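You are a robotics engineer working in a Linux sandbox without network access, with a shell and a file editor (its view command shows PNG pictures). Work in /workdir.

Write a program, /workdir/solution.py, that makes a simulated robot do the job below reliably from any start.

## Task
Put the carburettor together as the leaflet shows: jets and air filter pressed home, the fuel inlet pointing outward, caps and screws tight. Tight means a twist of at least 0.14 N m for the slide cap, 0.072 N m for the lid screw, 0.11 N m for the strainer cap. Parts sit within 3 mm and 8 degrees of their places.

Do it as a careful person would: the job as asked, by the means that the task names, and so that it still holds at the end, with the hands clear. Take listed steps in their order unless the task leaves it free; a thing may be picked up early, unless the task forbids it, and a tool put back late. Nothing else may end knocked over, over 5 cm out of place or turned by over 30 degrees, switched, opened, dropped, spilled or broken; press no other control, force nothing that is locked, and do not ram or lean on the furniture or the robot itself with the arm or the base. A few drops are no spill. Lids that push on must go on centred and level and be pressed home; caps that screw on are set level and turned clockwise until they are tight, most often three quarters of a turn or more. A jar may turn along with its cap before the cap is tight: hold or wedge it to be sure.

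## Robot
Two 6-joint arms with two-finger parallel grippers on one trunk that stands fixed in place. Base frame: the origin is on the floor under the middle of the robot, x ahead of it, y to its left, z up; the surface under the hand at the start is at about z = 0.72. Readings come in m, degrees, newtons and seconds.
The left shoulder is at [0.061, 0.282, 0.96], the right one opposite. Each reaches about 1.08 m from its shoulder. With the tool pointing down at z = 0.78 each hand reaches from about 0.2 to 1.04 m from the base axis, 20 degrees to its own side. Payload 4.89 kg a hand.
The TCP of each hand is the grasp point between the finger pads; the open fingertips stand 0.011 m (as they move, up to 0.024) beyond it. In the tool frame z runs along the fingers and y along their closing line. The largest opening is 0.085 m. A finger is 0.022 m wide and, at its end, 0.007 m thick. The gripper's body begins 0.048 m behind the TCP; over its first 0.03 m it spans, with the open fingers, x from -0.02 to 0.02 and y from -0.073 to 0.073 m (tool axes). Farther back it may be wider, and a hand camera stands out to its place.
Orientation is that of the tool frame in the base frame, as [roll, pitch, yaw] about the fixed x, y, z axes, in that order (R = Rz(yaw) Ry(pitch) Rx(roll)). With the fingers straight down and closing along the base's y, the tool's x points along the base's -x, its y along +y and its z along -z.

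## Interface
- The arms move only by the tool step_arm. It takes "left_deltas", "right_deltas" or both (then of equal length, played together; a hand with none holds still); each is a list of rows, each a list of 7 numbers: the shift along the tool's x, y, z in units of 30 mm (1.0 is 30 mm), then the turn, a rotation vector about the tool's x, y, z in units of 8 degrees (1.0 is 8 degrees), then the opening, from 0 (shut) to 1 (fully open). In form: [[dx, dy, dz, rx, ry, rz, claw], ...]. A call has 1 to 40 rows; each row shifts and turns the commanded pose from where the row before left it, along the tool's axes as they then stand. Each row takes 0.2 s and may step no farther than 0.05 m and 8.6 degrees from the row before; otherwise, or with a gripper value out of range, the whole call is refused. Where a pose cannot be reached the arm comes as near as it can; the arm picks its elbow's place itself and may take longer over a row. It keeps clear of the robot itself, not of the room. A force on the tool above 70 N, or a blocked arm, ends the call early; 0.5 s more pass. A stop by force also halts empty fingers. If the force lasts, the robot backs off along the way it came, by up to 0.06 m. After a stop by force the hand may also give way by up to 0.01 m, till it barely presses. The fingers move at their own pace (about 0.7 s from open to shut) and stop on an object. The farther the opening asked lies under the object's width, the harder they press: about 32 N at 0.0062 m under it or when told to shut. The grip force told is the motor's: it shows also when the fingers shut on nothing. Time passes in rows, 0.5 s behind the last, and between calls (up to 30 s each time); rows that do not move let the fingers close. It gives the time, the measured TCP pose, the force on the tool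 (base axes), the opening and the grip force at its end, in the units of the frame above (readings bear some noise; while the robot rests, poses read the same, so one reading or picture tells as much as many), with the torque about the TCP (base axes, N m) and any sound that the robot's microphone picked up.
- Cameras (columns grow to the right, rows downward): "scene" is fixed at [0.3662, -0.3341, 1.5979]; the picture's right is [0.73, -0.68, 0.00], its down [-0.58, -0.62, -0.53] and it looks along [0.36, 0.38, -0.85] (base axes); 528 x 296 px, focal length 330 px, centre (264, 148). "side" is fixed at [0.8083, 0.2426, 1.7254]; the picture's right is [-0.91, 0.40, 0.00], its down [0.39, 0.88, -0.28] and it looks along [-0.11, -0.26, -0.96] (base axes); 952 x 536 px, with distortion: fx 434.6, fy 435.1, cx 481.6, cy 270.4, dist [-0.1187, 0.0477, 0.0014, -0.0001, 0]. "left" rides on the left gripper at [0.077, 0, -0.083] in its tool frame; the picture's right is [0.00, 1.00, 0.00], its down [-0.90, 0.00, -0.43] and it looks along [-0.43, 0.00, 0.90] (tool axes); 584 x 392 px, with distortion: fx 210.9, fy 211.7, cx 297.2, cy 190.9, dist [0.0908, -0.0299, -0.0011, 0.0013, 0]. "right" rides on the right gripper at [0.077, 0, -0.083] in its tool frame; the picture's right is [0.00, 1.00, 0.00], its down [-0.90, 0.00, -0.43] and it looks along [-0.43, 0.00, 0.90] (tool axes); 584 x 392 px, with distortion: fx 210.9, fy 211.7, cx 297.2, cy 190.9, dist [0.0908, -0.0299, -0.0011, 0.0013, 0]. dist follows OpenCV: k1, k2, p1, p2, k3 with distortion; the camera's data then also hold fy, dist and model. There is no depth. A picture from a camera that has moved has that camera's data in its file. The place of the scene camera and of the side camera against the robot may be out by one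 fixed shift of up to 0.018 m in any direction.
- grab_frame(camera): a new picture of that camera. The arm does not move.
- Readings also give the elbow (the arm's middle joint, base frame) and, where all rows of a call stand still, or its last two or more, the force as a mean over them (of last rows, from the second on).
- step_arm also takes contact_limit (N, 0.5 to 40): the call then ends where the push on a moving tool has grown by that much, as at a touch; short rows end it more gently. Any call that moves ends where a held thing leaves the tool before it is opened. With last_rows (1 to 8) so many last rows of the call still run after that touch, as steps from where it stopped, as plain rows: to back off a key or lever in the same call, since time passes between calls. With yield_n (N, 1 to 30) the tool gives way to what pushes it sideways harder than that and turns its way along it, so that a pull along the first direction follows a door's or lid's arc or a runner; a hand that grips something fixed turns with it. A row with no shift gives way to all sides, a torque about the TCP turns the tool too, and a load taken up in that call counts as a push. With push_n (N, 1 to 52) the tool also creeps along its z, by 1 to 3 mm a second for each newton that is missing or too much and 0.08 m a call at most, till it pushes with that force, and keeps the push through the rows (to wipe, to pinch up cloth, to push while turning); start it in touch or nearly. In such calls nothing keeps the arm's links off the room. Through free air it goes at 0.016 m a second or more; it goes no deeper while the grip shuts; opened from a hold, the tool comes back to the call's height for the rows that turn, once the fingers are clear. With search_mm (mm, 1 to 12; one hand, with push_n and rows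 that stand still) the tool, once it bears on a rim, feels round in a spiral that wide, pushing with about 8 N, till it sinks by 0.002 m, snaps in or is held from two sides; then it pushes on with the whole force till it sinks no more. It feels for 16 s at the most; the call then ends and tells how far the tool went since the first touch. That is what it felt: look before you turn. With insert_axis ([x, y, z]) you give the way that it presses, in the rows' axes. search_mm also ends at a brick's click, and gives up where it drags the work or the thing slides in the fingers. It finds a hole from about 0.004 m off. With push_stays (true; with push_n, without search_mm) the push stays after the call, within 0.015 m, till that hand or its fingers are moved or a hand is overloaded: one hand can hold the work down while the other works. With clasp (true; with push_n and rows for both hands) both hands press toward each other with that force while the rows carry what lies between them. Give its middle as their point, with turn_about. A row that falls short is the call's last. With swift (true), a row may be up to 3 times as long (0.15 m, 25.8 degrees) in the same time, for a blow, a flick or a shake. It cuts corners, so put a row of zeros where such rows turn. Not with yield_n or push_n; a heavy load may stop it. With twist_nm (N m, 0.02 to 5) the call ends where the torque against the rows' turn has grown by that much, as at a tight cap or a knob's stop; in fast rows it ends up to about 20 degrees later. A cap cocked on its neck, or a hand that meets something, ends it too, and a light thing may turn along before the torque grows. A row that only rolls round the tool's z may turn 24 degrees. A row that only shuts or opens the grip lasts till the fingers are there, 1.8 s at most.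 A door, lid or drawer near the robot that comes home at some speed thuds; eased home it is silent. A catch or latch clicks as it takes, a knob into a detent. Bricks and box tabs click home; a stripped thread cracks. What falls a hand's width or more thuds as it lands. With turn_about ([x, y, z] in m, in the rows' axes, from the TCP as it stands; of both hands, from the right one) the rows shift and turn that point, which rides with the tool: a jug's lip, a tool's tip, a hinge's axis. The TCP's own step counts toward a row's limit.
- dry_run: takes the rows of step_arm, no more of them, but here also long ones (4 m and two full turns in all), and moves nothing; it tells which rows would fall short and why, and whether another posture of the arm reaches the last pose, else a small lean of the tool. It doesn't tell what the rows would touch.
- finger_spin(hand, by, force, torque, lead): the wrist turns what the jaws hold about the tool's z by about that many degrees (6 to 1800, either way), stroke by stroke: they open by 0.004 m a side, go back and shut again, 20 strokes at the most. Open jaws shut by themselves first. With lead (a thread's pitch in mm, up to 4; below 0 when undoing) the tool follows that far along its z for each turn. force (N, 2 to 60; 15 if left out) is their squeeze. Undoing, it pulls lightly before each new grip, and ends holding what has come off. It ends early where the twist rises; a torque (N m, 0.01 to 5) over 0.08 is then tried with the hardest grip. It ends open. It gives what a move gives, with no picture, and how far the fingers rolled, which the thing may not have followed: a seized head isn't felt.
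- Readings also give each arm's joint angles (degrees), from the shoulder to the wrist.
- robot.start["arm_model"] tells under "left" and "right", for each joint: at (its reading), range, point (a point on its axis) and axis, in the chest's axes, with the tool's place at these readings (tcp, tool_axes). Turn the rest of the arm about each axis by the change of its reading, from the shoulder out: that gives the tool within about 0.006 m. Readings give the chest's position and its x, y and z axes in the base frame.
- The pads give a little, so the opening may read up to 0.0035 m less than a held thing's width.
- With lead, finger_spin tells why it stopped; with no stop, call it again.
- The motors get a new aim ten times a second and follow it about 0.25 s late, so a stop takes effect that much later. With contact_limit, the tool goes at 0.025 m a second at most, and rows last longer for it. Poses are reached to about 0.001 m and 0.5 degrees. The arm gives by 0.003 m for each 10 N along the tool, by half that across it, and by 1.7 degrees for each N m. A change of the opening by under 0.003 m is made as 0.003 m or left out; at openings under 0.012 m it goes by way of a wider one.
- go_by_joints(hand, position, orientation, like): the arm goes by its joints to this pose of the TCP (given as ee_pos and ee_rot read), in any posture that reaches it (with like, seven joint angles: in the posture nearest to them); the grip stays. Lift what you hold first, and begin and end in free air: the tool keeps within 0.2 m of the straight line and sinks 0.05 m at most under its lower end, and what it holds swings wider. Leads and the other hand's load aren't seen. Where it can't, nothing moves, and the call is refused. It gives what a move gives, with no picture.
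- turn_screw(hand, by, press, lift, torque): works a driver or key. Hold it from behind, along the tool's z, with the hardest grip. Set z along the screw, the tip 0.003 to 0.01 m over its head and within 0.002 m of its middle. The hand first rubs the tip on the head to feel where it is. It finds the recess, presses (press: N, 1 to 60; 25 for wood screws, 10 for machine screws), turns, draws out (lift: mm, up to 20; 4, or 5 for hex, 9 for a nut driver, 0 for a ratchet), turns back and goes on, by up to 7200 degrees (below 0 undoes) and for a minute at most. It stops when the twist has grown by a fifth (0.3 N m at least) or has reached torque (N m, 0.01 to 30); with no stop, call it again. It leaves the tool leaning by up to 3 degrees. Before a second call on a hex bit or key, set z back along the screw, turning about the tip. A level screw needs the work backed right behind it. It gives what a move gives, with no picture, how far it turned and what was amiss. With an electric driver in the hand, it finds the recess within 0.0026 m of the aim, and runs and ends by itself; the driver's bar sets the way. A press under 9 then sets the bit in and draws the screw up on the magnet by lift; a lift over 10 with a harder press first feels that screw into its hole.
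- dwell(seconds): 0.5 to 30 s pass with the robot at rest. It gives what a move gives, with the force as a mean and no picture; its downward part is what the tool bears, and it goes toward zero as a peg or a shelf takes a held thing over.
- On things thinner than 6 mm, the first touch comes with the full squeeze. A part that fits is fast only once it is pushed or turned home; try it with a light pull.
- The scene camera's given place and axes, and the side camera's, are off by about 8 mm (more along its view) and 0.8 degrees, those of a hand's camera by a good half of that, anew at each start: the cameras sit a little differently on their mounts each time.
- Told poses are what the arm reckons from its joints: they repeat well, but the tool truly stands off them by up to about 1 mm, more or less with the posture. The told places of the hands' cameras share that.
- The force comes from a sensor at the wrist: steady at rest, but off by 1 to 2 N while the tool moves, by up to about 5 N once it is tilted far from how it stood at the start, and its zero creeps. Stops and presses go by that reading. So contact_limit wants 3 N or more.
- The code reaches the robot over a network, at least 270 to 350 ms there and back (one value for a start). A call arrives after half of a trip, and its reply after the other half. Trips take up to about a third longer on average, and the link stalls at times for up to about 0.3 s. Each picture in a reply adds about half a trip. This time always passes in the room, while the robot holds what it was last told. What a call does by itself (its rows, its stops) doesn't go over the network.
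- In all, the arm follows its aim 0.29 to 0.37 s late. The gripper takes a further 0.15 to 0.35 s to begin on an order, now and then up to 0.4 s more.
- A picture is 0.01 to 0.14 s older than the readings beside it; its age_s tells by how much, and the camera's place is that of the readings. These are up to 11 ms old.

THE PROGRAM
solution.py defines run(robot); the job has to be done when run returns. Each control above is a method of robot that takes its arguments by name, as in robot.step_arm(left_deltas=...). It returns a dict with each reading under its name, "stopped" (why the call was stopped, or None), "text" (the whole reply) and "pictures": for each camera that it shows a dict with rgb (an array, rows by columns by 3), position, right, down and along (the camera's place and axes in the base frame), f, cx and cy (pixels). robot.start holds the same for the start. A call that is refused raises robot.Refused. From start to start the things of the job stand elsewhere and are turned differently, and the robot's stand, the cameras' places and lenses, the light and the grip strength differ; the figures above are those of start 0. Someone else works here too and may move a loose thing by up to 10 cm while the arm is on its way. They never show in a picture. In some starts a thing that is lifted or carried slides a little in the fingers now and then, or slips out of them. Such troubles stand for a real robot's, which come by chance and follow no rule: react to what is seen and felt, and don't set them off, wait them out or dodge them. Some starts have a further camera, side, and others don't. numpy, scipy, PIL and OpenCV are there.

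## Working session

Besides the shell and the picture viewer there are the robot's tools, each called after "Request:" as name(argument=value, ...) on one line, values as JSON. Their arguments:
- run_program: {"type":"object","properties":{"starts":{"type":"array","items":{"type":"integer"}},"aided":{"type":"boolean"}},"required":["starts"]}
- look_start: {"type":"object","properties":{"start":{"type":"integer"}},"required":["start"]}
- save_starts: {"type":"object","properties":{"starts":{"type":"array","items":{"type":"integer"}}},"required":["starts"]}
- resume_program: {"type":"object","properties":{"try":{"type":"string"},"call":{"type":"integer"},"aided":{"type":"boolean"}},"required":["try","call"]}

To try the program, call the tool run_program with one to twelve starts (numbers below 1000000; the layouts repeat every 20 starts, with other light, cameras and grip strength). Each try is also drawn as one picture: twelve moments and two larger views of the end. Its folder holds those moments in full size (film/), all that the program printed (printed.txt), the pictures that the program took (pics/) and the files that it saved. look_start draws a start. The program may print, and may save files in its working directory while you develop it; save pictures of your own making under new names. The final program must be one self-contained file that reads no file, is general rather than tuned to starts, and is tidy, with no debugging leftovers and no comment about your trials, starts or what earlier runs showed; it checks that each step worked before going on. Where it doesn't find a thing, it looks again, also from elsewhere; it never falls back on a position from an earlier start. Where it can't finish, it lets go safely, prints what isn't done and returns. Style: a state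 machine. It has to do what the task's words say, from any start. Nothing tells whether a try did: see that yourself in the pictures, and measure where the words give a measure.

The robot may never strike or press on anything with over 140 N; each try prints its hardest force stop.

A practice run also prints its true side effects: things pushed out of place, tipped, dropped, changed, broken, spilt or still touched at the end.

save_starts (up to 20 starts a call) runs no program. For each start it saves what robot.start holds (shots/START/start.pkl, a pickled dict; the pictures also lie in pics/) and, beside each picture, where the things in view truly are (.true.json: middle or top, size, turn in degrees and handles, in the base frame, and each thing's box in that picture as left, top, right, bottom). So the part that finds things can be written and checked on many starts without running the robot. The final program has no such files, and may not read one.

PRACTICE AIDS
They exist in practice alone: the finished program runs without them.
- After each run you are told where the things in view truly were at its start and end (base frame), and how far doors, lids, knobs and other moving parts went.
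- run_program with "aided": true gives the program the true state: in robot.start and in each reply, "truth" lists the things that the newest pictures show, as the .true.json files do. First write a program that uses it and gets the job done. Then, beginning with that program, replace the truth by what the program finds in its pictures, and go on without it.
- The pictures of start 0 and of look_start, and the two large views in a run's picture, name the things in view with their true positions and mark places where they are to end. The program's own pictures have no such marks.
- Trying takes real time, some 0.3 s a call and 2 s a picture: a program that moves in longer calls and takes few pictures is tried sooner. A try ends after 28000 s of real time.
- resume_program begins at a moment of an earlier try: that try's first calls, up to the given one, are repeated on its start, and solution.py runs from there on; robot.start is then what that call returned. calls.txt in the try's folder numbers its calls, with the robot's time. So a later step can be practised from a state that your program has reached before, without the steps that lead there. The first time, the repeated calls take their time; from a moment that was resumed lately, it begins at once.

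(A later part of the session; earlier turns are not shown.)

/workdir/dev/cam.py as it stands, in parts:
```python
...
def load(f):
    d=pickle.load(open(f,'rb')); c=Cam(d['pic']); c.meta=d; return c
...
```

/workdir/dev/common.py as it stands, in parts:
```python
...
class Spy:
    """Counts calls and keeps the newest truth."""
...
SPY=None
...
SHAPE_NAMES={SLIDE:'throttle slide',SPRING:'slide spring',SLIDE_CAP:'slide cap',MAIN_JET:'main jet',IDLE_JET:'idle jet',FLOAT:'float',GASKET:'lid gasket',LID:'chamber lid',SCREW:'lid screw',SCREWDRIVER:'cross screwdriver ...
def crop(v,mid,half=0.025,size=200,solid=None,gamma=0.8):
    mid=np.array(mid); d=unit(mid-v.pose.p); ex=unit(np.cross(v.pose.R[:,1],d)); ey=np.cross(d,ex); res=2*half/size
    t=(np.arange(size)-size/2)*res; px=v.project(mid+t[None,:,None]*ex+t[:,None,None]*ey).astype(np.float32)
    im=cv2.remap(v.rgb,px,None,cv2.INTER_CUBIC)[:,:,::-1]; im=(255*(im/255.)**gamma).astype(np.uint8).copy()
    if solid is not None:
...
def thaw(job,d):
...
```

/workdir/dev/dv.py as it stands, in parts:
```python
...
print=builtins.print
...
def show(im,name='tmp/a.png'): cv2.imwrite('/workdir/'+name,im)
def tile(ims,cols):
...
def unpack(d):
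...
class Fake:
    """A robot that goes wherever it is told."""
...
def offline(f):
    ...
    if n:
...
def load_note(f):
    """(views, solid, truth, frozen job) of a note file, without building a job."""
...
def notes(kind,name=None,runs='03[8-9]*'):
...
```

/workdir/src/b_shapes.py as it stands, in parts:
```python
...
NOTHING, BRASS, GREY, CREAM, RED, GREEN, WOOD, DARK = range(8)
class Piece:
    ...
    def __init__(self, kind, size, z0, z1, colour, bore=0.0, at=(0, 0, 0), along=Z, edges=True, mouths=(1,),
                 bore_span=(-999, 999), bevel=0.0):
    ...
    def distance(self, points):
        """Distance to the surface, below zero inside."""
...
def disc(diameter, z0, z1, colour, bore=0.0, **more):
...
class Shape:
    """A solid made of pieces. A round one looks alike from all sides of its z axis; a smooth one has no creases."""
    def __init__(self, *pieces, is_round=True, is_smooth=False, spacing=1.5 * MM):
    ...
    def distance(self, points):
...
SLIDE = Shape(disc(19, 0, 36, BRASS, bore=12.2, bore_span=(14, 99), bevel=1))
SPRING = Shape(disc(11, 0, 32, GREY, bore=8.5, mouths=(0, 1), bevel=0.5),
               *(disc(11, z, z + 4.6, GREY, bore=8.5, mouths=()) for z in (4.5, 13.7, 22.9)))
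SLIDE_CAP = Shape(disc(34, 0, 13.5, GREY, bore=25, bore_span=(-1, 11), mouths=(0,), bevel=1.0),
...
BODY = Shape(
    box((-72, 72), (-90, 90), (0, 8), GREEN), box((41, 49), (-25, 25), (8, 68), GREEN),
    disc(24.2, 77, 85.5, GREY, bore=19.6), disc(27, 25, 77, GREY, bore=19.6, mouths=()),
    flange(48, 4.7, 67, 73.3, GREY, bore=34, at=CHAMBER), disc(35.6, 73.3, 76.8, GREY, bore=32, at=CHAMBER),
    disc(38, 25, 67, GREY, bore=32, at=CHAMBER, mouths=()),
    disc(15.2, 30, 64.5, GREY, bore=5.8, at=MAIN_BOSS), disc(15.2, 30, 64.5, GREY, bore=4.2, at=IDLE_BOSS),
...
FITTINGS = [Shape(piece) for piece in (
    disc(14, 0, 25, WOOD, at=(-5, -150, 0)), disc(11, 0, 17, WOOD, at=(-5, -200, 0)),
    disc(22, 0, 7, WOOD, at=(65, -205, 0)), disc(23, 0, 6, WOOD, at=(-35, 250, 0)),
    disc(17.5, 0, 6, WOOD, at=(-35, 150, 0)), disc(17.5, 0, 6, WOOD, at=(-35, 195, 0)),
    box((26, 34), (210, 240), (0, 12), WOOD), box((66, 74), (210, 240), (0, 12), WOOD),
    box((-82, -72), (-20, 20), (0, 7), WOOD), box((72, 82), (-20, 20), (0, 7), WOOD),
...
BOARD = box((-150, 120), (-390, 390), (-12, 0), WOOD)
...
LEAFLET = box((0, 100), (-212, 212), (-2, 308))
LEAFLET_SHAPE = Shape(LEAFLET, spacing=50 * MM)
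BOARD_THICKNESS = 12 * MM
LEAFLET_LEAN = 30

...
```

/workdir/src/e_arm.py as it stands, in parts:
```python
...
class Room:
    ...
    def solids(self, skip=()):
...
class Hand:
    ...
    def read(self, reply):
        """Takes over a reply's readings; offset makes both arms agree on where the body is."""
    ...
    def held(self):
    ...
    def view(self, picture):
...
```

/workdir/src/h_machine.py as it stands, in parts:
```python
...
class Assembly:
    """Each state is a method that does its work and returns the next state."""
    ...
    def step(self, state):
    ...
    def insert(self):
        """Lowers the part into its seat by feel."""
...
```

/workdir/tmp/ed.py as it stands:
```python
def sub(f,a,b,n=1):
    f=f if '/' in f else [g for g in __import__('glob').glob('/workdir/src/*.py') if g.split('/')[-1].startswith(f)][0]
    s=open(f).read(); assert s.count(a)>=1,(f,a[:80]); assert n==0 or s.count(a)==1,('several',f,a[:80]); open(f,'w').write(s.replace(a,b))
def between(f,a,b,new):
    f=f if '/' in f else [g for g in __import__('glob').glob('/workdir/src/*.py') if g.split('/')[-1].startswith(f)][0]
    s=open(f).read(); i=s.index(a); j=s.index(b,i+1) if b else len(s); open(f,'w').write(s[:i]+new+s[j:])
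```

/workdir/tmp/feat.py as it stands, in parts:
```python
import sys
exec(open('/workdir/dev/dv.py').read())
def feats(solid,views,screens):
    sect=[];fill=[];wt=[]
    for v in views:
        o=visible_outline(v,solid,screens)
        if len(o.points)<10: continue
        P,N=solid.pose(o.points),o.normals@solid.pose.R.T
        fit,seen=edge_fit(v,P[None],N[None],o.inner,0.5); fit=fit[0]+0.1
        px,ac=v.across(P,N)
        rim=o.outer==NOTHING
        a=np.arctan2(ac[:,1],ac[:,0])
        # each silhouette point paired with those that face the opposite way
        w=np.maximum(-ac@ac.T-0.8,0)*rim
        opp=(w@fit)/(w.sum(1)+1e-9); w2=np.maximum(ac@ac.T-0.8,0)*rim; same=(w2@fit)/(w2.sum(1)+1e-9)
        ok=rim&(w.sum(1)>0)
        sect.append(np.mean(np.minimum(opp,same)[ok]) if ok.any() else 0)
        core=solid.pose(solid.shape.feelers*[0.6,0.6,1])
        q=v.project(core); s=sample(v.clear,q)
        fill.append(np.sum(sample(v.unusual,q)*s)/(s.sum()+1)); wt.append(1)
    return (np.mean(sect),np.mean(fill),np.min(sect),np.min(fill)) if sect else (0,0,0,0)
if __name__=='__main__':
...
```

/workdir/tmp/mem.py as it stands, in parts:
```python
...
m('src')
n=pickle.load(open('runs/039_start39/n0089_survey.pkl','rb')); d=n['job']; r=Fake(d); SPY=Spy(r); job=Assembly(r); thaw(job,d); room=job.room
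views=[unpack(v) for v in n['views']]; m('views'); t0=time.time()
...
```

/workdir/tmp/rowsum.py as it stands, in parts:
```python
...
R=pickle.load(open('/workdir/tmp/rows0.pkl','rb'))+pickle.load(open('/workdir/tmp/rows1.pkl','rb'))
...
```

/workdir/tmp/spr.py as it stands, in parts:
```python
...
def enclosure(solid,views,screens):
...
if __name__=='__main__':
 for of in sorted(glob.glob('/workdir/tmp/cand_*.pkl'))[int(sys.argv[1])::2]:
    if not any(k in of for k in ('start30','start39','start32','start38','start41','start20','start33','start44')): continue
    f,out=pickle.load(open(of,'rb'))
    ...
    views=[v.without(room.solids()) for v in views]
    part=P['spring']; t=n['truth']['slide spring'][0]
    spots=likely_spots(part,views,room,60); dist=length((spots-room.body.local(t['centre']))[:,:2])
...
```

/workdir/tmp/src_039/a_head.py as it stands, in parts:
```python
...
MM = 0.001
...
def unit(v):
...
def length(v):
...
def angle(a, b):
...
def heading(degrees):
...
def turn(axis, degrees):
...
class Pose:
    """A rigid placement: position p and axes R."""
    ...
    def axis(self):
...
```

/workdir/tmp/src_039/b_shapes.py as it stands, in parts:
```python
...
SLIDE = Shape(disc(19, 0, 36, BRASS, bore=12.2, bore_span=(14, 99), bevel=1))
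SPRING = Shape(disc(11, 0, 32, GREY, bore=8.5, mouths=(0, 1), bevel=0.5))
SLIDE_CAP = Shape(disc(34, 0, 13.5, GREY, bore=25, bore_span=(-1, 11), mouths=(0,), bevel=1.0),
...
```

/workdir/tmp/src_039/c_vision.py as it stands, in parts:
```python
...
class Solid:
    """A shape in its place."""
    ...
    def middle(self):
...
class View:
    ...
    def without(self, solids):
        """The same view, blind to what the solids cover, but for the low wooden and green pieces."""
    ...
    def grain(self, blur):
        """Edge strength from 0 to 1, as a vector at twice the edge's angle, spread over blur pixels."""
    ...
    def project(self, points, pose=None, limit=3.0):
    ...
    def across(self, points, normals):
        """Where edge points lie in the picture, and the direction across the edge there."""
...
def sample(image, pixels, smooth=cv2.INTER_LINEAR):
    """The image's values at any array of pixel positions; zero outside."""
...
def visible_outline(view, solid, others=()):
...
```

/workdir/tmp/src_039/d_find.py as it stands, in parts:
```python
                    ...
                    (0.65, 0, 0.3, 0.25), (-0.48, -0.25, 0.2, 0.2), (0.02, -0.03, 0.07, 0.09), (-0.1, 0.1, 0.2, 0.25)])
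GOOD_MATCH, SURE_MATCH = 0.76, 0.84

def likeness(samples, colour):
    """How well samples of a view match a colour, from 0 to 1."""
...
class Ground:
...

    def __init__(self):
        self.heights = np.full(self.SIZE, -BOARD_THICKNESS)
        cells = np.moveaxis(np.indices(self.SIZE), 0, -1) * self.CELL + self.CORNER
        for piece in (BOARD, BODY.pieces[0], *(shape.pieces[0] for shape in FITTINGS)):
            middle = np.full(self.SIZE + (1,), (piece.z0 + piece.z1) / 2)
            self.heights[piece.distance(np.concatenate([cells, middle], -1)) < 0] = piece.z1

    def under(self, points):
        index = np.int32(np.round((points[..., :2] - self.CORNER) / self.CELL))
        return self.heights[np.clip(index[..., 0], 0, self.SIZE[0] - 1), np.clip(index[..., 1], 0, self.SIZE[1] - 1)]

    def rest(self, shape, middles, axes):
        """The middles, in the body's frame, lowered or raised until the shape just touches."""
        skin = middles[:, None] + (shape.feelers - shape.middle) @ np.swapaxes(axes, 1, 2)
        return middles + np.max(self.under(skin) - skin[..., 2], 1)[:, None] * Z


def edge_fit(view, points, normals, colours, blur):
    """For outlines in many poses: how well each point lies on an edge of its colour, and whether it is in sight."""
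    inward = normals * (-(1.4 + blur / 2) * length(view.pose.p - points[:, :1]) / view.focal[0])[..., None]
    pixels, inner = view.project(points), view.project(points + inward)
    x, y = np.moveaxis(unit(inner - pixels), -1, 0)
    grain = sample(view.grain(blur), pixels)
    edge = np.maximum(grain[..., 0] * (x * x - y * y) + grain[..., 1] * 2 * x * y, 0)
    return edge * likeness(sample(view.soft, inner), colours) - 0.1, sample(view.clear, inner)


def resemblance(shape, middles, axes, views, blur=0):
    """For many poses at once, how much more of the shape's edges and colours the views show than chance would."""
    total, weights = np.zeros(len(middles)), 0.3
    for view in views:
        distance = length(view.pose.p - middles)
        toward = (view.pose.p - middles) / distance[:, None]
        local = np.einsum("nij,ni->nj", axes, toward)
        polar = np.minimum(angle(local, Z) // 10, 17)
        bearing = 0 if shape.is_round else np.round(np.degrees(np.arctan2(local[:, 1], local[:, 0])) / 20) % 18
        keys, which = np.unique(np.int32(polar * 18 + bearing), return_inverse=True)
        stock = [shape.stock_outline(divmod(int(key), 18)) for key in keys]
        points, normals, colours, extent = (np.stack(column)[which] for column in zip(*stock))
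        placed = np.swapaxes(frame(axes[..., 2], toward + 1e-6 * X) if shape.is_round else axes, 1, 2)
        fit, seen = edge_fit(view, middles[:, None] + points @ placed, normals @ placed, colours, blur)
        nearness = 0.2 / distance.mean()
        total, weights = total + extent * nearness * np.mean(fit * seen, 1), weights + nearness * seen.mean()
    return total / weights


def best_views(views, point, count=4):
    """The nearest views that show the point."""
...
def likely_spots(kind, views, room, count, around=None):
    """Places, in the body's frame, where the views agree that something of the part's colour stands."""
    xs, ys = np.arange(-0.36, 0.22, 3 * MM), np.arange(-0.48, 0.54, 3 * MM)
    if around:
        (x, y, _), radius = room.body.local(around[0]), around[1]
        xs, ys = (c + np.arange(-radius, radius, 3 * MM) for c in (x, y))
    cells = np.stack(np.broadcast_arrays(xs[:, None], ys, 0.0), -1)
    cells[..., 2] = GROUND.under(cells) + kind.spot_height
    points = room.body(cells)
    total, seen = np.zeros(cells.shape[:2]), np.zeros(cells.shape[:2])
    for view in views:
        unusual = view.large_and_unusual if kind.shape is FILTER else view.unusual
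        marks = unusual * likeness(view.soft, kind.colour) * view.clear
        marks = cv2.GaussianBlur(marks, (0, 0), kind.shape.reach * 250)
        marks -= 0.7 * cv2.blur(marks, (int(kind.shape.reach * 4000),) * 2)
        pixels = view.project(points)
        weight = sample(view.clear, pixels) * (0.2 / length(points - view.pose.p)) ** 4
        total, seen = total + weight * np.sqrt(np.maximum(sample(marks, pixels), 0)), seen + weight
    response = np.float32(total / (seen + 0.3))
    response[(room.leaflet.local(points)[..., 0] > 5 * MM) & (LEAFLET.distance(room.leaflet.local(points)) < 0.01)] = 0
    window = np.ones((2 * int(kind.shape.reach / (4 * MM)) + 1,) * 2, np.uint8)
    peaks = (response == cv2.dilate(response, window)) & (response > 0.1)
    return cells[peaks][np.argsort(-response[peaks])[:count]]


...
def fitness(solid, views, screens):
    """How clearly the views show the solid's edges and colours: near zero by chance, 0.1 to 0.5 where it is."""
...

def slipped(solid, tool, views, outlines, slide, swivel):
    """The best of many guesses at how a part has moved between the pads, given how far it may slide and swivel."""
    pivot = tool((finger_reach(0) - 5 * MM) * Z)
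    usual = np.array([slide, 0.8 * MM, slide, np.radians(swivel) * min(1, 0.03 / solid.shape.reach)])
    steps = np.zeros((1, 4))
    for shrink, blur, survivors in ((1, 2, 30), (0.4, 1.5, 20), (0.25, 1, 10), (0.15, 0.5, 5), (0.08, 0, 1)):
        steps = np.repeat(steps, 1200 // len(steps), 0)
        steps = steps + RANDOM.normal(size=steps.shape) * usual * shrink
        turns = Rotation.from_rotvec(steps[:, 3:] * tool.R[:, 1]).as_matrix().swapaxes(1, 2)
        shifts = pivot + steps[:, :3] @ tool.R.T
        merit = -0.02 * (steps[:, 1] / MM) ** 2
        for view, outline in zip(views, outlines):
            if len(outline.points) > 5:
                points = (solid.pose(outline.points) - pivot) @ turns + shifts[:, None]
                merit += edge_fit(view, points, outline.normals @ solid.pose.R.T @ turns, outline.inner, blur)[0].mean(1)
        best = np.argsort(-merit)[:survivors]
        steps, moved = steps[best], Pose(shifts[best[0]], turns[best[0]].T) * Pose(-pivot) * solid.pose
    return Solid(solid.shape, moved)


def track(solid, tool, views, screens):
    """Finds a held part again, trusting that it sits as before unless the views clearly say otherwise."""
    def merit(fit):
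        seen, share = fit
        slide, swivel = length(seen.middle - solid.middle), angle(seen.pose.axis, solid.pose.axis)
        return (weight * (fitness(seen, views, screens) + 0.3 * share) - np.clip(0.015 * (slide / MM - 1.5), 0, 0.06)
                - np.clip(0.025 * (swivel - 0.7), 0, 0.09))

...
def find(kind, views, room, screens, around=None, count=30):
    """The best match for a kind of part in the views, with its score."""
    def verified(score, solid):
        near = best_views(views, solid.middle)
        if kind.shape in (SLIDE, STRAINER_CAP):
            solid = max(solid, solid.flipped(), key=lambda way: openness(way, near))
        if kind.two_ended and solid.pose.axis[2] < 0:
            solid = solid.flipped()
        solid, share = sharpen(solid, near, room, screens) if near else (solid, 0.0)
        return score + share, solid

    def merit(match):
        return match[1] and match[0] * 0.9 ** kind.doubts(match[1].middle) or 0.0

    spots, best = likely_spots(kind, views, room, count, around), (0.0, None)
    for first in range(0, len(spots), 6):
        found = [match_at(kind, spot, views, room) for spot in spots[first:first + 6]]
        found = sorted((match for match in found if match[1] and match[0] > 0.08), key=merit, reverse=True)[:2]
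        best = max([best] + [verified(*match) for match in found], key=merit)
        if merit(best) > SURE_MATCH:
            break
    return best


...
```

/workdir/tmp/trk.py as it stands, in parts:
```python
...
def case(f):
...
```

View /workdir/tmp/a.png

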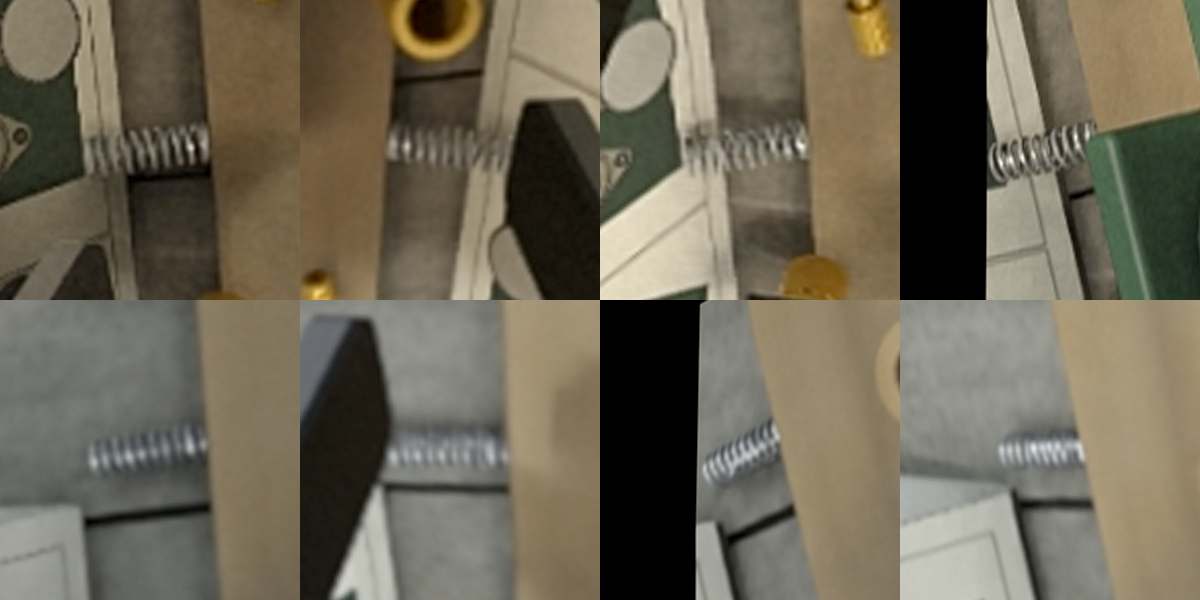

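```bash
cd /workdir && python3 - <<'E'
import sys; sys.path.insert(0,'tmp')
from ed import *
between('d','    def __init__(self):\n        self.heights','def edge_fit','''    def __init__(self):
        self.heights = np.full(self.SIZE, -BOARD_THICKNESS, np.float32)
        for piece in (BOARD, BODY.pieces[0], *(shape.pieces[0] for shape in FITTINGS)):
            (i0, j0), (i1, j1) = self.index(piece.cage.min(0)), self.index(piece.cage.max(0))
            cells = np.stack(np.mgrid[i0:i1 + 1, j0:j1 + 1, :1], -1)[:, :, 0] * self.CELL
            inside = piece.distance(cells + np.r_[self.CORNER, (piece.z0 + piece.z1) / 2]) < 0
            self.heights[i0:i1 + 1, j0:j1 + 1][inside] = piece.z1
        self.sure_heights = cv2.erode(self.heights, np.ones((4, 4)))

    def index(self, points):
        cells = np.clip(np.int32(np.round((points[..., :2] - self.CORNER) / self.CELL)), 0, np.subtract(self.SIZE, 1))
        return cells[..., 0], cells[..., 1]

    def under(self, points):
        return self.heights[self.index(points)]

    def rest(self, shape, middles, axes):
        """The middles, in the body's frame, lowered or raised until the shape just touches; it may graze a step."""
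        skin = middles[:, None] + (shape.feelers - shape.middle) @ np.swapaxes(axes, 1, 2)
        return middles + np.max(self.sure_heights[self.index(skin)] - skin[..., 2], 1)[:, None] * Z


''')
sub('d',"np.ones((4, 4)))","np.ones((5, 5)))")
E
sed -i "s/('start30','start39','start32','start38','start41','start20','start33','start44')/('start30','start39')/; s/\[int(sys.argv\[1\])::2\]//" tmp/spr.py; python3 tmp/spr.py 0
```

```text
039_start30 spot rank 6 4.0 of 60
    54mm [0.35 0.47 0.33 0.64 0.2 ] [151. -76.  -5.] 90 67
    82mm [0.31 0.35 0.2  0.8  0.13] [153.  55.  -6.] 90 67
    365mm [0.3  0.42 0.13 0.18 0.08] [178. 338.  -7.] 90 67
    27mm [0.3  0.44 0.3  0.71 0.18] [152. -45.  -6.] 90 67
039_start39 spot rank 2 11.0 of 60
    61mm [0.39 0.38 0.33 0.46 0.18] [ 164. -151.   -6.] 90 90
    99mm [0.33 0.4  0.32 0.64 0.21] [ 164. -111.   -5.] 90 90
    430mm [0.32 0.46 0.08 0.57 0.05] [166. 224.   4.] 0 90
    8mm [0.31 0.46 0.16 0.37 0.11] [ 139. -198.   -6.] 86 90
```

```bash
cd /workdir && python3 - <<'E'
exec(open('dev/dv.py').read())
rows=[]
for f,ax in (('runs/039_start30/n0091_survey.pkl',turn(Z,-3)@turn(Y,67)),('runs/039_start39/n0089_survey.pkl',turn(Z,5)@turn(Y,90))):
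    n=pickle.load(open(f,'rb')); d=n['job']; r=Fake(d); SPY=Spy(r); job=Assembly(r); thaw(job,d); room=job.room
    for p in room.parts: p.solid=None
    views=[unpack(v).without(room.solids()) for v in n['views']]
    t=n['truth']['slide spring'][0]; p=np.array(t['centre'])
    s=Solid(SPRING,Pose(p-ax@SPRING.middle,ax))
    vs=best_views(views,p)
    print([resemblance(SPRING,p[None],ax[None],[v],0).round(2) for v in vs],[resemblance(SPRING,p[None],ax[None],vs,b).round(2) for b in (0,.5,1,2)], fitness(s,vs,[]))
    for v in vs:
        o=visible_outline(v,s); fit=edge_fit(v,s.pose(o.points)[None],(o.normals@ax.T)[None],o.inner,0)[0][0]+.1
        px=v.project(s.pose(SPRING.feelers*[.6,.6,1])); sm=sample(v.soft,px)
        print(len(fit),'rim',fit[o.outer==NOTHING].mean().round(2),'crease',fit[o.outer!=NOTHING].mean().round(2),'tint',np.median(sm[:,1:]/(sm[:,:1]+.05),0),likeness(sm,GREY).mean().round(2))
    g=[]
    for v in vs:
        w=copy.copy(v); w.rgb=np.uint8(np.clip(length(v.grain(0))*255,0,255))[...,None].repeat(3,2); g.append(crop(w,p,0.03,300,s))
    rows.append(np.hstack(g))
show(tile(rows,1))
E
```

```text
[array([0.18]), array([0.2]), array([0.1]), array([0.15])] [array([0.2]), array([0.21]), array([0.15]), array([0.08])] 0.09316031310414535
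170 rim 0.27 crease 0.22 tint [-0.1217  0.2285] 0.86
158 rim 0.23 crease 0.09 tint [-0.0984  0.1955] 0.81
168 rim 0.18 crease 0.13 tint [-0.1548  0.3171] 0.89
167 rim 0.19 crease 0.14 tint [-0.1697  0.3226] 0.71
[array([0.04]), array([0.09]), array([0.02]), array([0.04])] [array([0.06]), array([0.09]), array([0.11]), array([0.14])] 0.008192649856034287
172 rim 0.14 crease 0.05 tint [-0.1709  0.3378] 0.81
167 rim 0.2 crease 0.06 tint [-0.1586  0.3278] 0.87
164 rim 0.1 crease 0.06 tint [-0.1604  0.3298] 0.76
177 rim 0.14 crease 0.02 tint [-0.1604  0.3273] 0.79
```

View /workdir/tmp/a.png

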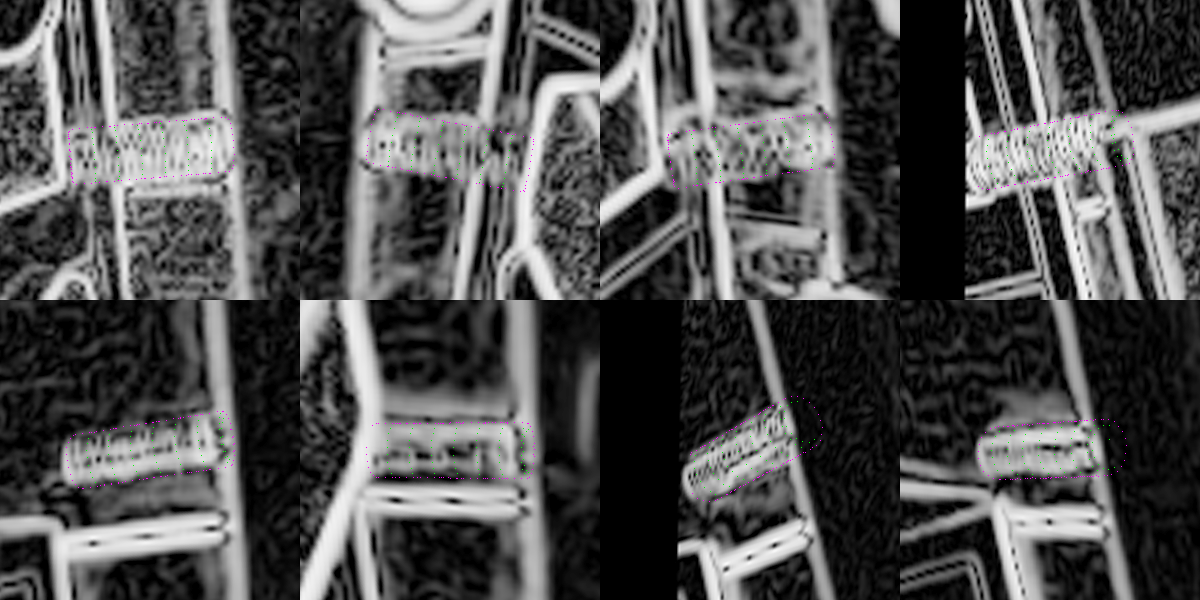

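```bash
cd /workdir && python3 - <<'E'
import sys; sys.path.insert(0,'tmp')
from ed import *
sub('b','''SPRING = Shape(disc(11, 0, 32, GREY, bore=8.5, mouths=(0, 1), bevel=0.5),
               *(disc(11, z, z + 4.6, GREY, bore=8.5, mouths=()) for z in (4.5, 13.7, 22.9)))''','''SPRING = Shape(disc(11, 0, 32, GREY, bore=8.5, mouths=(0, 1), bevel=0.5))''')
E
cat > tmp/rib.py <<'E'
exec(open('/workdir/dev/dv.py').read())
def ribbing(view,middles,along,pitch=2.9*MM):
    side=unit(np.cross(along,view.pose.p-middles)); front=np.cross(side,along)
    grid=np.array(list(itertools.product((-3*MM,0,3*MM),[4.5*MM],np.arange(-20,21)*pitch/4)))
    pixels=view.project(middles[:,None]+grid@np.stack([side,front,along],1)).reshape(len(middles),3,-1,2)
    line=sample(view.rgb[...,1].astype(np.float32),pixels,cv2.INTER_CUBIC)+10
    bend=np.abs(line[...,:-4]-2*line[...,2:-2]+line[...,4:])/line[...,2:-2]
    return np.mean(bend/(bend+0.15),(1,2)),length(pixels[:,1,4]-pixels[:,1,0])
if __name__=='__main__':
  for f,ax in (('runs/039_start30/n0091_survey.pkl',turn(Z,-3)@turn(Y,67)),('runs/039_start39/n0089_survey.pkl',turn(Z,5)@turn(Y,90))):
    n=pickle.load(open(f,'rb')); views=[unpack(v) for v in n['views']]; p=np.array(n['truth']['slide spring'][0]['centre'])
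    print([np.round(ribbing(v,p[None],ax[None,:,2]),2).ravel().tolist() for v in best_views(views,p)])
  for of in sorted(glob.glob('/workdir/tmp/cand_*.pkl'))[::2]:
    f,out=pickle.load(open(of,'rb')); n=pickle.load(open(f,'rb')); views=[unpack(v) for v in n['views']]
    cs=[o[1] for o in out if o[0]=='spring'][0]
    for c in sorted(cs,key=lambda c:-c['score']-c['share'])[:3]:
        s=Solid(SPRING,Pose(*c['pose']))
        print(of[-15:-4],'T' if c['err']<.006 else 'F',round(angle(s.pose.axis,Z)),[np.round(ribbing(views[k],s.middle[None],s.pose.axis[None]),2).ravel().tolist() for k in c['near']])
  for f in notes('locate','slide spring'):
    views,s,T,_=load_note(f); e=length(T['slide spring'][0]['centre']-s.middle)
    print(f[14:],'T' if e<.006 else 'F',[np.round(ribbing(v,s.middle[None],s.pose.axis[None]),2).ravel().tolist() for v in views])
E
python3 tmp/rib.py
```

```text
[[0.82, 3.02], [0.67, 2.89], [0.71, 2.63], [0.78, 4.72]]
[[0.67, 3.09], [0.49, 2.59], [0.68, 3.41], [0.49, 3.04]]
037_start20 T 1 [[0.26, 1.11], [0.52, 2.26], [0.71, 4.03], [0.62, 3.33]]
037_start20 F 90 [[0.33, 3.7]]
037_start20 F 90 [[0.29, 3.74]]
037_start22 T 0 [[0.33, 1.06], [0.35, 1.38], [0.64, 2.19], [0.63, 2.94]]
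037_start22 F 82 [[0.25, 3.02], [0.27, 3.9], [0.15, 2.57], [0.37, 3.91]]
037_start22 F 90 [[0.15, 3.29], [0.21, 2.89]]
038_start24 T 0 [[0.22, 1.51], [0.18, 1.31], [0.34, 2.36], [0.4, 2.22]]
038_start24 F 90 [[0.28, 3.74]]
038_start24 F 16 [[0.08, 0.76], [0.34, 3.11], [0.14, 1.64]]
038_start26 T 0 [[0.26, 1.2], [0.18, 1.11], [0.54, 3.34], [0.44, 2.2]]
038_start26 F 90 [[0.25, 3.85], [0.13, 3.29]]
038_start26 F 90 [[0.33, 4.17], [0.17, 2.03], [0.19, 1.96], [0.2, 2.5]]
038_start28 T 0 [[0.07, 0.51], [0.21, 1.44], [0.51, 2.2], [0.44, 2.94]]
038_start28 F 95 [[0.36, 3.68], [0.26, 2.94], [0.19, 3.53]]
038_start28 F 90 [[0.06, 3.76], [0.07, 2.49], [0.05, 2.03], [0.05, 3.3]]
039_start30 T 90 [[0.79, 3.11], [0.66, 2.91], [0.65, 2.6], [0.77, 3.35]]
039_start30 F 90 [[0.27, 3.56], [0.08, 2.4], [0.1, 2.11], [0.22, 4.62]]
039_start30 F 90 [[0.18, 3.45], [0.2, 3.06]]
039_start33 T 0 [[0.36, 1.07], [0.61, 2.3], [0.61, 1.98], [0.7, 1.84]]
039_start33 F 90 [[0.24, 3.02], [0.28, 4.92], [0.18, 2.75]]
039_start33 F 90 [[0.24, 2.79], [0.28, 4.49], [0.18, 2.57]]
039_start37 T 0 [[0.16, 1.28], [0.17, 1.36], [0.54, 3.74], [0.34, 2.43]]
039_start37 F 90 [[0.23, 3.22], [0.13, 2.29], [0.17, 2.92], [0.12, 1.87]]
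039_start37 F 30 [[0.06, 0.73], [0.38, 3.06], [0.28, 3.05]]
039_start39 F 90 [[0.23, 3.68]]
039_start39 F 90 [[0.24, 3.67]]
039_start39 F 90 [[0.19, 3.81], [0.2, 3.71]]
039_start42 T 0 [[0.39, 0.98], [0.23, 1.48], [0.67, 2.78]]
039_start42 F 90 [[0.16, 3.67]]
039_start42 F 90 [[0.12, 3.81], [0.14, 3.7]]
039_start44 T 0 [[0.34, 1.53], [0.34, 1.33], [0.44, 2.43], [0.59, 2.23]]
039_start44 F 90 [[0.24, 2.74], [0.07, 2.47], [0.04, 2.05], [0.04, 1.9]]
039_start44 F 90 [[0.12, 2.79], [0.14, 4.55], [0.07, 2.07], [0.07, 1.9]]
038_start24/n0142_locate.pkl F [[0.5, 3.21], [0.39, 3.3], [0.41, 2.42]]
038_start24/n0160_locate.pkl F [[0.4, 2.46], [0.32, 2.43], [0.39, 2.46]]
038_start24/n0178_locate.pkl F [[0.42, 2.47], [0.29, 2.38], [0.41, 2.41]]
038_start24/n0200_locate.pkl F [[0.36, 2.44], [0.29, 2.34], [0.43, 2.42]]
038_start24/n0220_locate.pkl F [[0.38, 2.43], [0.29, 2.37], [0.46, 2.42]]
038_start25/n0127_locate.pkl T [[0.56, 2.55], [0.61, 2.52], [0.63, 2.53]]
038_start26/n0143_locate.pkl T [[0.58, 2.47], [0.44, 2.46], [0.53, 2.49]]
038_start27/n0141_locate.pkl T [[0.61, 2.27], [0.54, 2.5], [0.6, 2.45]]
038_start28/n0140_locate.pkl T [[0.42, 2.35], [0.35, 2.29], [0.49, 2.37]]
038_start29/n0139_locate.pkl T [[0.52, 2.47], [0.43, 2.45], [0.46, 2.47]]
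039_start33/n0140_locate.pkl T [[0.71, 2.46], [0.74, 2.47], [0.71, 2.43]]
039_start39/n0176_locate.pkl F [[0.14, 4.95], [0.25, 5.54]]
039_start39/n0220_locate.pkl F [[0.15, 5.69], [0.26, 5.73]]
039_start39/n0227_locate.pkl F [[0.22, 2.91], [0.3, 4.59]]
039_start39/n0233_locate.pkl F [[0.17, 5.29], [0.23, 5.49]]
039_start39/n0241_locate.pkl F [[0.27, 3.29], [0.32, 4.77]]
039_start39/n0248_locate.pkl F [[0.18, 5.41], [0.27, 5.57]]
039_start39/n0256_locate.pkl F [[0.18, 5.61], [0.24, 5.86]]
039_start39/n0260_locate.pkl F [[0.19, 11.94], [0.16, 6.45]]
039_start39/n0264_locate.pkl F [[0.25, 3.76], [0.2, 5.68]]
039_start39/n0271_locate.pkl F [[0.25, 11.37], [0.2, 3.76]]
039_start39/n0275_locate.pkl F [[0.29, 4.51], [0.19, 5.15]]
039_start39/n0279_locate.pkl F [[0.27, 9.48], [0.28, 3.97]]
039_start39/n0326_locate.pkl F [[0.27, 5.17], [0.14, 7.52], [0.18, 4.48]]
039_start39/n0337_locate.pkl F [[0.15, 3.15], [0.28, 4.09], [0.27, 8.0]]
039_start39/n0345_locate.pkl F [[0.32, 3.19], [0.23, 4.22], [0.32, 6.86]]
039_start39/n0355_locate.pkl F [[0.26, 7.13], [0.27, 12.76], [0.26, 3.81]]
039_start39/n0362_locate.pkl F [[0.33, 5.31], [0.31, 4.52], [0.27, 4.22]]
039_start44/n0142_locate.pkl T [[0.55, 2.41], [0.56, 2.41], [0.51, 1.67]]
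039_start44/n0160_locate.pkl T [[0.57, 2.46], [0.54, 2.46], [0.35, 1.38]]
```

```bash
cd /workdir && python3 - <<'E'
import sys; sys.path.insert(0,'tmp')
from ed import *
sub('d','''def resemblance(shape,''','''def ribbing(view, middles, along):
    """For springs in many poses: above zero where the view shows their coils, below where it ought to but does not."""
    side = unit(np.cross(along, view.pose.p - middles))
    grid = np.array(list(itertools.product((-3 * MM, 0, 3 * MM), [4.5 * MM], np.arange(-20, 21) * COIL_PITCH / 4)))
    pixels = view.project(middles[:, None] + grid @ np.stack([side, np.cross(side, along), along], 1))
    lines = sample(np.float32(view.rgb[..., 1]), pixels, cv2.INTER_CUBIC).reshape(len(middles), 3, -1).clip(0) + 10
    bend = np.abs(lines[..., :-4] - 2 * lines[..., 2:-2] + lines[..., 4:]) / lines[..., 2:-2]
    resolved = np.clip(length(pixels[:, 4] - pixels[:, 0]) - 1.8, 0, 1) * sample(view.clear, pixels).mean(1)
    return (np.mean(bend / (bend + 0.15), (1, 2)) - 0.35) * resolved


def resemblance(shape,''')
sub('d','''        total, weights = total + extent * nearness * np.mean(fit * seen, 1), weights + nearness * seen.mean()
''','''        coils = ribbing(view, middles, axes[..., 2]) if shape is SPRING else 0.0
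        total, weights = total + nearness * (extent * np.mean(fit * seen, 1) + coils), weights + nearness * seen.mean()
''')
sub('b','''BOARD_THICKNESS = 12 * MM''','''BOARD_THICKNESS = 12 * MM
COIL_PITCH = 2.9 * MM''')
sub('d','''def slipped(''','''def enclosure(solid, views, screens):
    """How clearly the solid's rim shows on opposite sides at once, as it does not on a mere line."""
    scores = []
    for view in views:
        outline = visible_outline(view, solid, screens)
        rim = outline[outline.outer == NOTHING]
        if len(rim.points) >= 10:
            points, normals = solid.pose(rim.points), rim.normals @ solid.pose.R.T
            fit = edge_fit(view, points[None], normals[None], rim.inner, 0.5)[0][0] + 0.1
            facing = np.maximum(heading(np.arange(0, 360, 30))[:, :2] @ view.across(points, normals)[1].T - 0.8, 0)
            sides = (facing @ fit / (facing.sum(1) + 1e-9)).reshape(2, -1).min(0)
            shown = (facing.sum(1) > 0.2).reshape(2, -1).all(0)
            scores += [sides[shown].mean()] if shown.any() else []
    return sum(scores) / max(len(scores), 2)


def slipped(''')
sub('d',"        return score + share, solid","        return score + share / 2 + enclosure(solid, near, screens), solid")
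E
sed -i "s/    return (np.mean(sect),np.mean(fill),np.min(sect),np.min(fill)) if sect else (0,0,0,0)/    return (enclosure(solid,views,screens),np.mean(fill),np.mean(sect),len(sect)) if sect else (0,0,0,0)/" tmp/feat.py
export OMP_NUM_THREADS=1 OPENBLAS_NUM_THREADS=1; python3 tmp/feat.py 0 & python3 tmp/feat.py 1; wait; python3 tmp/rowsum.py | cut -c1-17,86-; python3 tmp/spr.py 0
```

```text
score share pair 
screwdriver       [0.12 0.52 0.23 0.62] | true [0.76 0.79 0.97] false [0.6  0.54 0.63] rank 1
air filter        [0.22 0.51 0.09 0.59] | true [0.79 0.89 0.98] false [0.72 0.54 0.64] rank 5
lid               [0.17 0.49 0.15 0.64] | true [0.96 0.88 0.99] false [0.67 0.5  0.67] rank 3
gasket            [0 0 0 0] | true [1.56 2.01 2.21] false [0. 0. 0.] rank 1
slide cap         [0.27 0.69 0.19 0.49] | true [1.   0.94 1.11] false [0.87 0.7  0.82] rank 4
float             [0.14 0.63 0.16 0.44] | true [0.88 0.74 0.93] false [0.68 0.5  0.63] rank 1
strainer cap      [0.25 0.76 0.27 0.91] | true [1.05 1.21 1.44] false [0.76 0.73 0.96] rank 2
throttle slide    [0.11 0.65 0.07 0.71] | true [0.89 0.97 1.22] false [0.64 0.37 0.54] rank 0
main jet          [0.15 0.61 0.21 0.78] | true [0.87 0.91 1.14] false [0.67 0.57 0.77] rank 1
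spring            [0.29 0.73 0.36 0.79] | true [0.74 0.64 0.8 ] false [0.89 0.89 1.06] rank 6
strainer          [0.31 0.7  0.25 0.68] | true [0.87 0.71 0.86] false [0.82 0.8  0.95] rank 17
idle jet          [0.15 0.7  0.19 0.76] | true [0.89 0.86 1.06] false [0.71 0.63 0.84] rank 0
near lid screw    [0.23 0.58 0.16 0.78] | true [0.85 0.79 0.99] false [0.78 0.62 0.81] rank 2
far lid screw     [0.23 0.6  0.16 0.78] | true [0.72 0.72 0.92] false [0.79 0.63 0.81] rank 2
039_start30 spot rank 6 4.0 of 60
    2mm [0.53 0.6  0.19 0.56 0.19] [137. -24.   1.] 120 67
    2mm [0.53 0.59 0.18 0.55 0.18] [137. -24.   1.] 122 67
    465mm [0.17 0.52 0.13 0.54 0.13] [-25. 412.  -7.] 90 67
    16mm [0.12 0.51 0.09 0.59 0.09] [146. -33.  -6.] 90 67
039_start39 spot rank 2 11.0 of 60
    4mm [0.33 0.48 0.14 0.43 0.14] [ 136. -204.   -3.] 80 90
    4mm [0.32 0.5  0.13 0.44 0.13] [ 136. -204.   -4.] 99 90
    430mm [0.11 0.49 0.05 0.57 0.05] [165. 224.   4.] 0 90
    336mm [0.1  0.39 0.03 0.31 0.03] [-154.  -37.    5.] 18 90
```

```bash
cd /workdir && python3 - <<'E'
import sys; sys.path.insert(0,'tmp')
from ed import *
sub('b','''LEAFLET_SHAPE = Shape(LEAFLET, spacing=50 * MM)''','''BOARD_SHAPE, LEAFLET_SHAPE = (Shape(piece, spacing=50 * MM) for piece in (BOARD, LEAFLET))''')
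sub('d','''    spots, best = likely_spots(kind, views, room, count, around), (0.0, None)
''','''    spots, best = likely_spots(kind, views, room, count, around), (0.0, None)
    screens = [*screens, Solid(BOARD_SHAPE, room.body)]
''')
sub('d',"xs, ys = np.arange(-0.36, 0.22, 3 * MM)","xs, ys = np.arange(-0.36, 0.26, 3 * MM)")
E
cat > tmp/loc.py <<'E'
import sys
exec(open('/workdir/dev/dv.py').read())
fs=notes('locate',runs=sys.argv[2] if len(sys.argv)>2 else '03[89]*')
seen=set(); out=[]
for f in fs:
    n=pickle.load(open(f,'rb')); T=n['truth'].get(n['shape'])
    shape=[k for k,v in SHAPE_NAMES.items() if v==n['shape']][0]; s=Solid(shape,Pose(*n['pose']))
    if not T: continue
    t=min(T,key=lambda t:length(t['centre']-s.middle)); e=length(t['centre']-s.middle)
    key=(f.split('/')[-2],n['shape'],tuple(np.round(t['centre'],2)),t['tilt'])
    if e>0.02 or key in seen: continue
    seen.add(key); out.append((f,t))
for f,t in out[int(sys.argv[1])::2]:
    job,views,s=offline(f[14:-4]); room,part=job.room,job.part; part.false_leads=[]
    screens=room.solids([part]); t0=time.time()
    views=[v.without(screens) for v in views]
    score,solid=find(part,views,room,screens,(s.middle,0.015+part.shape.reach/2),2)
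    fs_,fsol=find(part,[v.without([solid]) for v in views],room,screens+[solid],(s.middle,0.14),12) if part.shape.reach<0.025 else (0,None)
    print(f"{part.name.replace('near ','').replace('far ',''):15s} {f[14:-11]} {score:.2f} err {length(solid.middle-t['centre'])*1e3:.1f} tilt {angle(solid.pose.axis,Z):.0f}/{t['tilt']} false {fs_:.2f}",flush=True)
E
export OMP_NUM_THREADS=1 OPENBLAS_NUM_THREADS=1; python3 tmp/loc.py 0 > tmp/o0 2>&1 & python3 tmp/loc.py 1 > tmp/o1 2>&1; wait; cat tmp/o0 tmp/o1 | sort | awk '{k=$1 $2; sub(/03.*/,"",k); printf "%s%s/%s/%s/%s ", (k!=p? "\n" k ": ":""), $(NF-6), $(NF-4), $(NF-2), $NF; p=k}'
```

```text
airfilter: 1.17/1.1/0/0/0.00 1.02/0.5/0/0/0.00 
float: 0.84/1.3/0/0/0.00 0.75/1.8/0/0/0.47 0.96/1.7/0/0/0.00 0.82/2.1/0/0/0.36 0.75/0.8/0/0/0.41 0.92/1.4/0/0/0.00 0.95/1.8/0/0/0.45 
gasket: 2.12/0.7/0/0/0.00 1.93/1.0/0/0/0.00 2.19/0.9/0/0/0.00 2.13/1.4/1/0/0.00 2.08/0.3/1/0/0.00 2.09/0.6/1/0/0.00 2.03/1.3/1/0/0.00 
idlejet: 1.29/0.5/91/90/0.00 1.34/0.5/90/90/0.00 1.28/0.7/89/90/0.00 1.22/0.8/91/90/0.00 1.12/1.2/89/90/0.00 1.19/0.7/92/90/0.00 1.20/0.6/90/90/0.00 1.28/0.8/89/90/0.00 1.36/1.1/90/90/0.00 
lid: 1.30/0.7/0/0/0.00 1.31/0.9/0/0/0.00 1.26/0.5/0/0/0.00 1.12/0.8/0/0/0.00 1.37/1.4/0/0/0.00 1.19/0.6/0/0/0.00 
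lidscrew: 1.25/0.6/80/80/0.00 1.11/0.7/80/80/0.00 0.95/0.9/80/80/0.41 0.94/1.0/80/80/0.00 0.99/0.8/80/80/0.00 1.13/0.5/80/80/0.52 1.10/1.1/80/80/0.59 1.09/0.5/80/80/0.00 0.91/1.0/80/80/0.00 0.93/1.1/82/80/0.00 0.80/0.8/80/80/0.41 1.10/0.7/80/80/0.56 0.66/1.0/80/80/0.43 1.37/1.3/0/0/0.00 
mainjet: 1.23/0.3/84/84/0.00 1.23/0.3/84/84/0.00 1.23/0.6/84/84/0.00 1.20/1.5/84/84/0.00 1.13/1.2/84/84/0.00 1.23/0.8/84/84/0.00 1.22/1.2/84/84/0.00 1.16/1.2/83/84/0.00 1.22/0.7/84/84/0.00 1.22/0.7/84/84/0.00 1.17/0.7/84/84/0.00 1.25/1.8/85/84/0.00 
screwdriver: 1.11/3.9/86/0/0.00 0.92/3.0/87/0/0.00 0.98/3.2/86/0/0.00 
slidecap: 1.14/0.8/0/0/0.45 0.88/0.9/0/0/0.42 1.13/1.2/0/0/0.42 0.98/1.4/0/0/0.64 0.95/0.3/0/0/0.67 1.06/0.6/0/0/0.68 1.02/1.2/24/26/0.33 1.16/1.2/0/0/0.34 
spring: 1.47/0.1/0/0/0.62 1.39/0.8/0/0/0.47 1.16/0.8/0/0/0.50 1.18/1.2/0/0/0.36 1.33/0.6/0/0/0.00 1.61/0.5/0/0/0.44 1.32/1.6/0/0/0.38 
strainer: 1.24/0.5/0/0/0.50 0.92/0.6/0/0/0.48 
strainercap: 1.55/0.8/0/0/0.00 1.52/0.3/0/0/0.00 
throttleslide: 1.55/0.9/0/0/0.00 1.62/0.4/0/0/0.00 1.46/0.8/0/0/0.00 1.41/1.0/0/0/0.00 1.54/1.1/0/0/0.00 1.40/0.4/0/0/0.00 1.49/0.4/0/0/0.00 1.56/1.0/0/0/0.00 1.65/1.3/0/0/0.00 
```

```bash
cd /workdir && python3 - <<'E'
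import sys; sys.path.insert(0,'tmp')
from ed import *
sub('d',"GOOD_MATCH, SURE_MATCH = 0.76, 0.84","GOOD_MATCH, SURE_MATCH = 0.7, 0.85")
sub('d','''        return (weight * (fitness(seen, views, screens) + 0.3 * share) - np.clip(0.015 * (slide / MM - 1.5), 0, 0.06)
                - np.clip(0.025 * (swivel - 0.7), 0, 0.09))''','''        return (weight * (fitness(seen, views, screens) + 0.3 * share) - np.clip(0.015 * (slide / MM - 1.5), 0, 0.06)
                - np.clip(0.025 * (swivel - 0.7), 0, 0.09) - 0.04 * max((seen.middle - solid.middle)[2] / MM - 3, 0))''')
E
cat > tmp/trk3.py <<'E'
import sys
exec(open('tmp/trk.py').read().split("def fitness")[0])
fs=notes('held',runs=sys.argv[2])+notes('passing',runs=sys.argv[2])
for f in fs[int(sys.argv[1])::2]:
    name,hand,views,screens,seen,t=case(f)
    h0,s0=track(hand.held,hand.pose,views,screens); e=(h0.middle-t['centre'])*1e3; tilt=angle(h0.pose.axis,Z)
    if length(e)>2.5 or abs(tilt-t['tilt'])>3:
        print(f"{name[4:]:22s} {SHAPE_NAMES[seen.shape]:16s} tilt {tilt:4.1f}/{t['tilt']} err {e.round(1)} share {s0:.2f} fit {fitness(h0,views,screens):.2f} moved {((h0.middle-hand.held.middle)*1e3).round(1)}",flush=True)
print(len(fs))
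E
export OMP_NUM_THREADS=1 OPENBLAS_NUM_THREADS=1; python3 tmp/trk3.py 0 '03[89]*' > tmp/o0 2>&1 & python3 tmp/trk3.py 1 '03[89]*' > tmp/o1 2>&1; wait; cat tmp/o0 tmp/o1 | sort
```

```text
105
105
start25/n0534_passing  lid screw        tilt 40.3/37 err [-0.1  0.1  0.1] share 0.73 fit 0.28 moved [0.2 0.5 1.1]
start25/n0616_held     lid screw        tilt  0.1/7 err [ 0.1 -0.3 -0.4] share 0.62 fit 0.35 moved [ 0.9 -1.5  0.6]
start26/n0533_passing  lid screw        tilt 40.5/41 err [-0.2  9.4 -2.1] share 0.63 fit 0.27 moved [-0.  10.9 -1.6]
start26/n0539_passing  lid screw        tilt 40.4/41 err [-0.1 10.  -2. ] share 0.54 fit 0.29 moved [ 0.1 10.6 -1.5]
start26/n0569_passing  lid screw        tilt 40.3/39 err [-0.4  9.9 -2.6] share 0.60 fit 0.26 moved [ 0.2 10.4 -1.6]
start26/n0575_passing  lid screw        tilt 39.3/39 err [-0.4  9.8 -2.9] share 0.64 fit 0.27 moved [-0.  10.3 -1.9]
start27/n0326_passing  idle jet         tilt 45.6/42 err [-0.8 -0.4  0.1] share 0.76 fit 0.39 moved [-0.4 -0.8  0.6]
start27/n0596_held     lid screw        tilt  0.2/4 err [-0.3 -0.8 -1.3] share 0.61 fit 0.20 moved [-0.2 -0.1 -2.3]
start27/n0636_passing  cross screwdriver tilt 43.0/44 err [-1.1  1.4 -3.4] share 0.73 fit 0.21 moved [ 0.5 -2.  -0. ]
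start27/n0653_held     cross screwdriver tilt  0.6/86 err [ 2.2  2.5 -1.5] share 0.71 fit 0.23 moved [ 0.9 -1.3 -0.1]
start27/n0683_held     cross screwdriver tilt  0.6/87 err [ 1.8  2.9 -0.6] share 0.59 fit 0.19 moved [-0.   0.4  1.1]
start27/n0716_passing  cross screwdriver tilt 44.2/42 err [-1.2  2.5 -2.8] share 0.73 fit 0.31 moved [-2.5  0.7  0.6]
start27/n0868_held     air filter       tilt  0.5/0 err [-1.7  0.9 -2.2] share 0.46 fit 0.28 moved [-0.7  0.2 -1.4]
start29/n0707_passing  cross screwdriver tilt 42.5/44 err [-0.3  2.5 -3.1] share 0.64 fit 0.18 moved [ 0.2 -0.5 -0.4]
start29/n0726_held     cross screwdriver tilt  1.1/86 err [ 3.4  3.1 -0.4] share 0.68 fit 0.16 moved [-0.1 -1.3  0.9]
start29/n0742_held     cross screwdriver tilt  1.5/87 err [ 2.5  3.5 -2.3] share 0.73 fit 0.15 moved [ 0.4 -0.6 -1.8]
start29/n0770_held     cross screwdriver tilt  0.4/87 err [ 1.9  3.8 -0.5] share 0.61 fit 0.13 moved [-1.7  1.7  0.7]
start29/n0800_passing  cross screwdriver tilt 44.6/42 err [-0.8  3.  -2.9] share 0.68 fit 0.27 moved [-1.8 -0.4 -2.2]
start33/n0548_passing  lid screw        tilt 40.2/80 err [ 33.1 121.2 143.5] share 0.46 fit 0.10 moved [ 0.5 12.8  2.9]
start33/n0603_held     lid screw        tilt  0.1/1 err [ 0.7  2.7 -1.2] share 0.60 fit 0.09 moved [0.4 2.  0.3]
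start44/n0174_held     slide spring     tilt  0.2/7 err [-0.5  0.7  2.5] share 0.66 fit 0.16 moved [-0.1  0.2  0.3]
```

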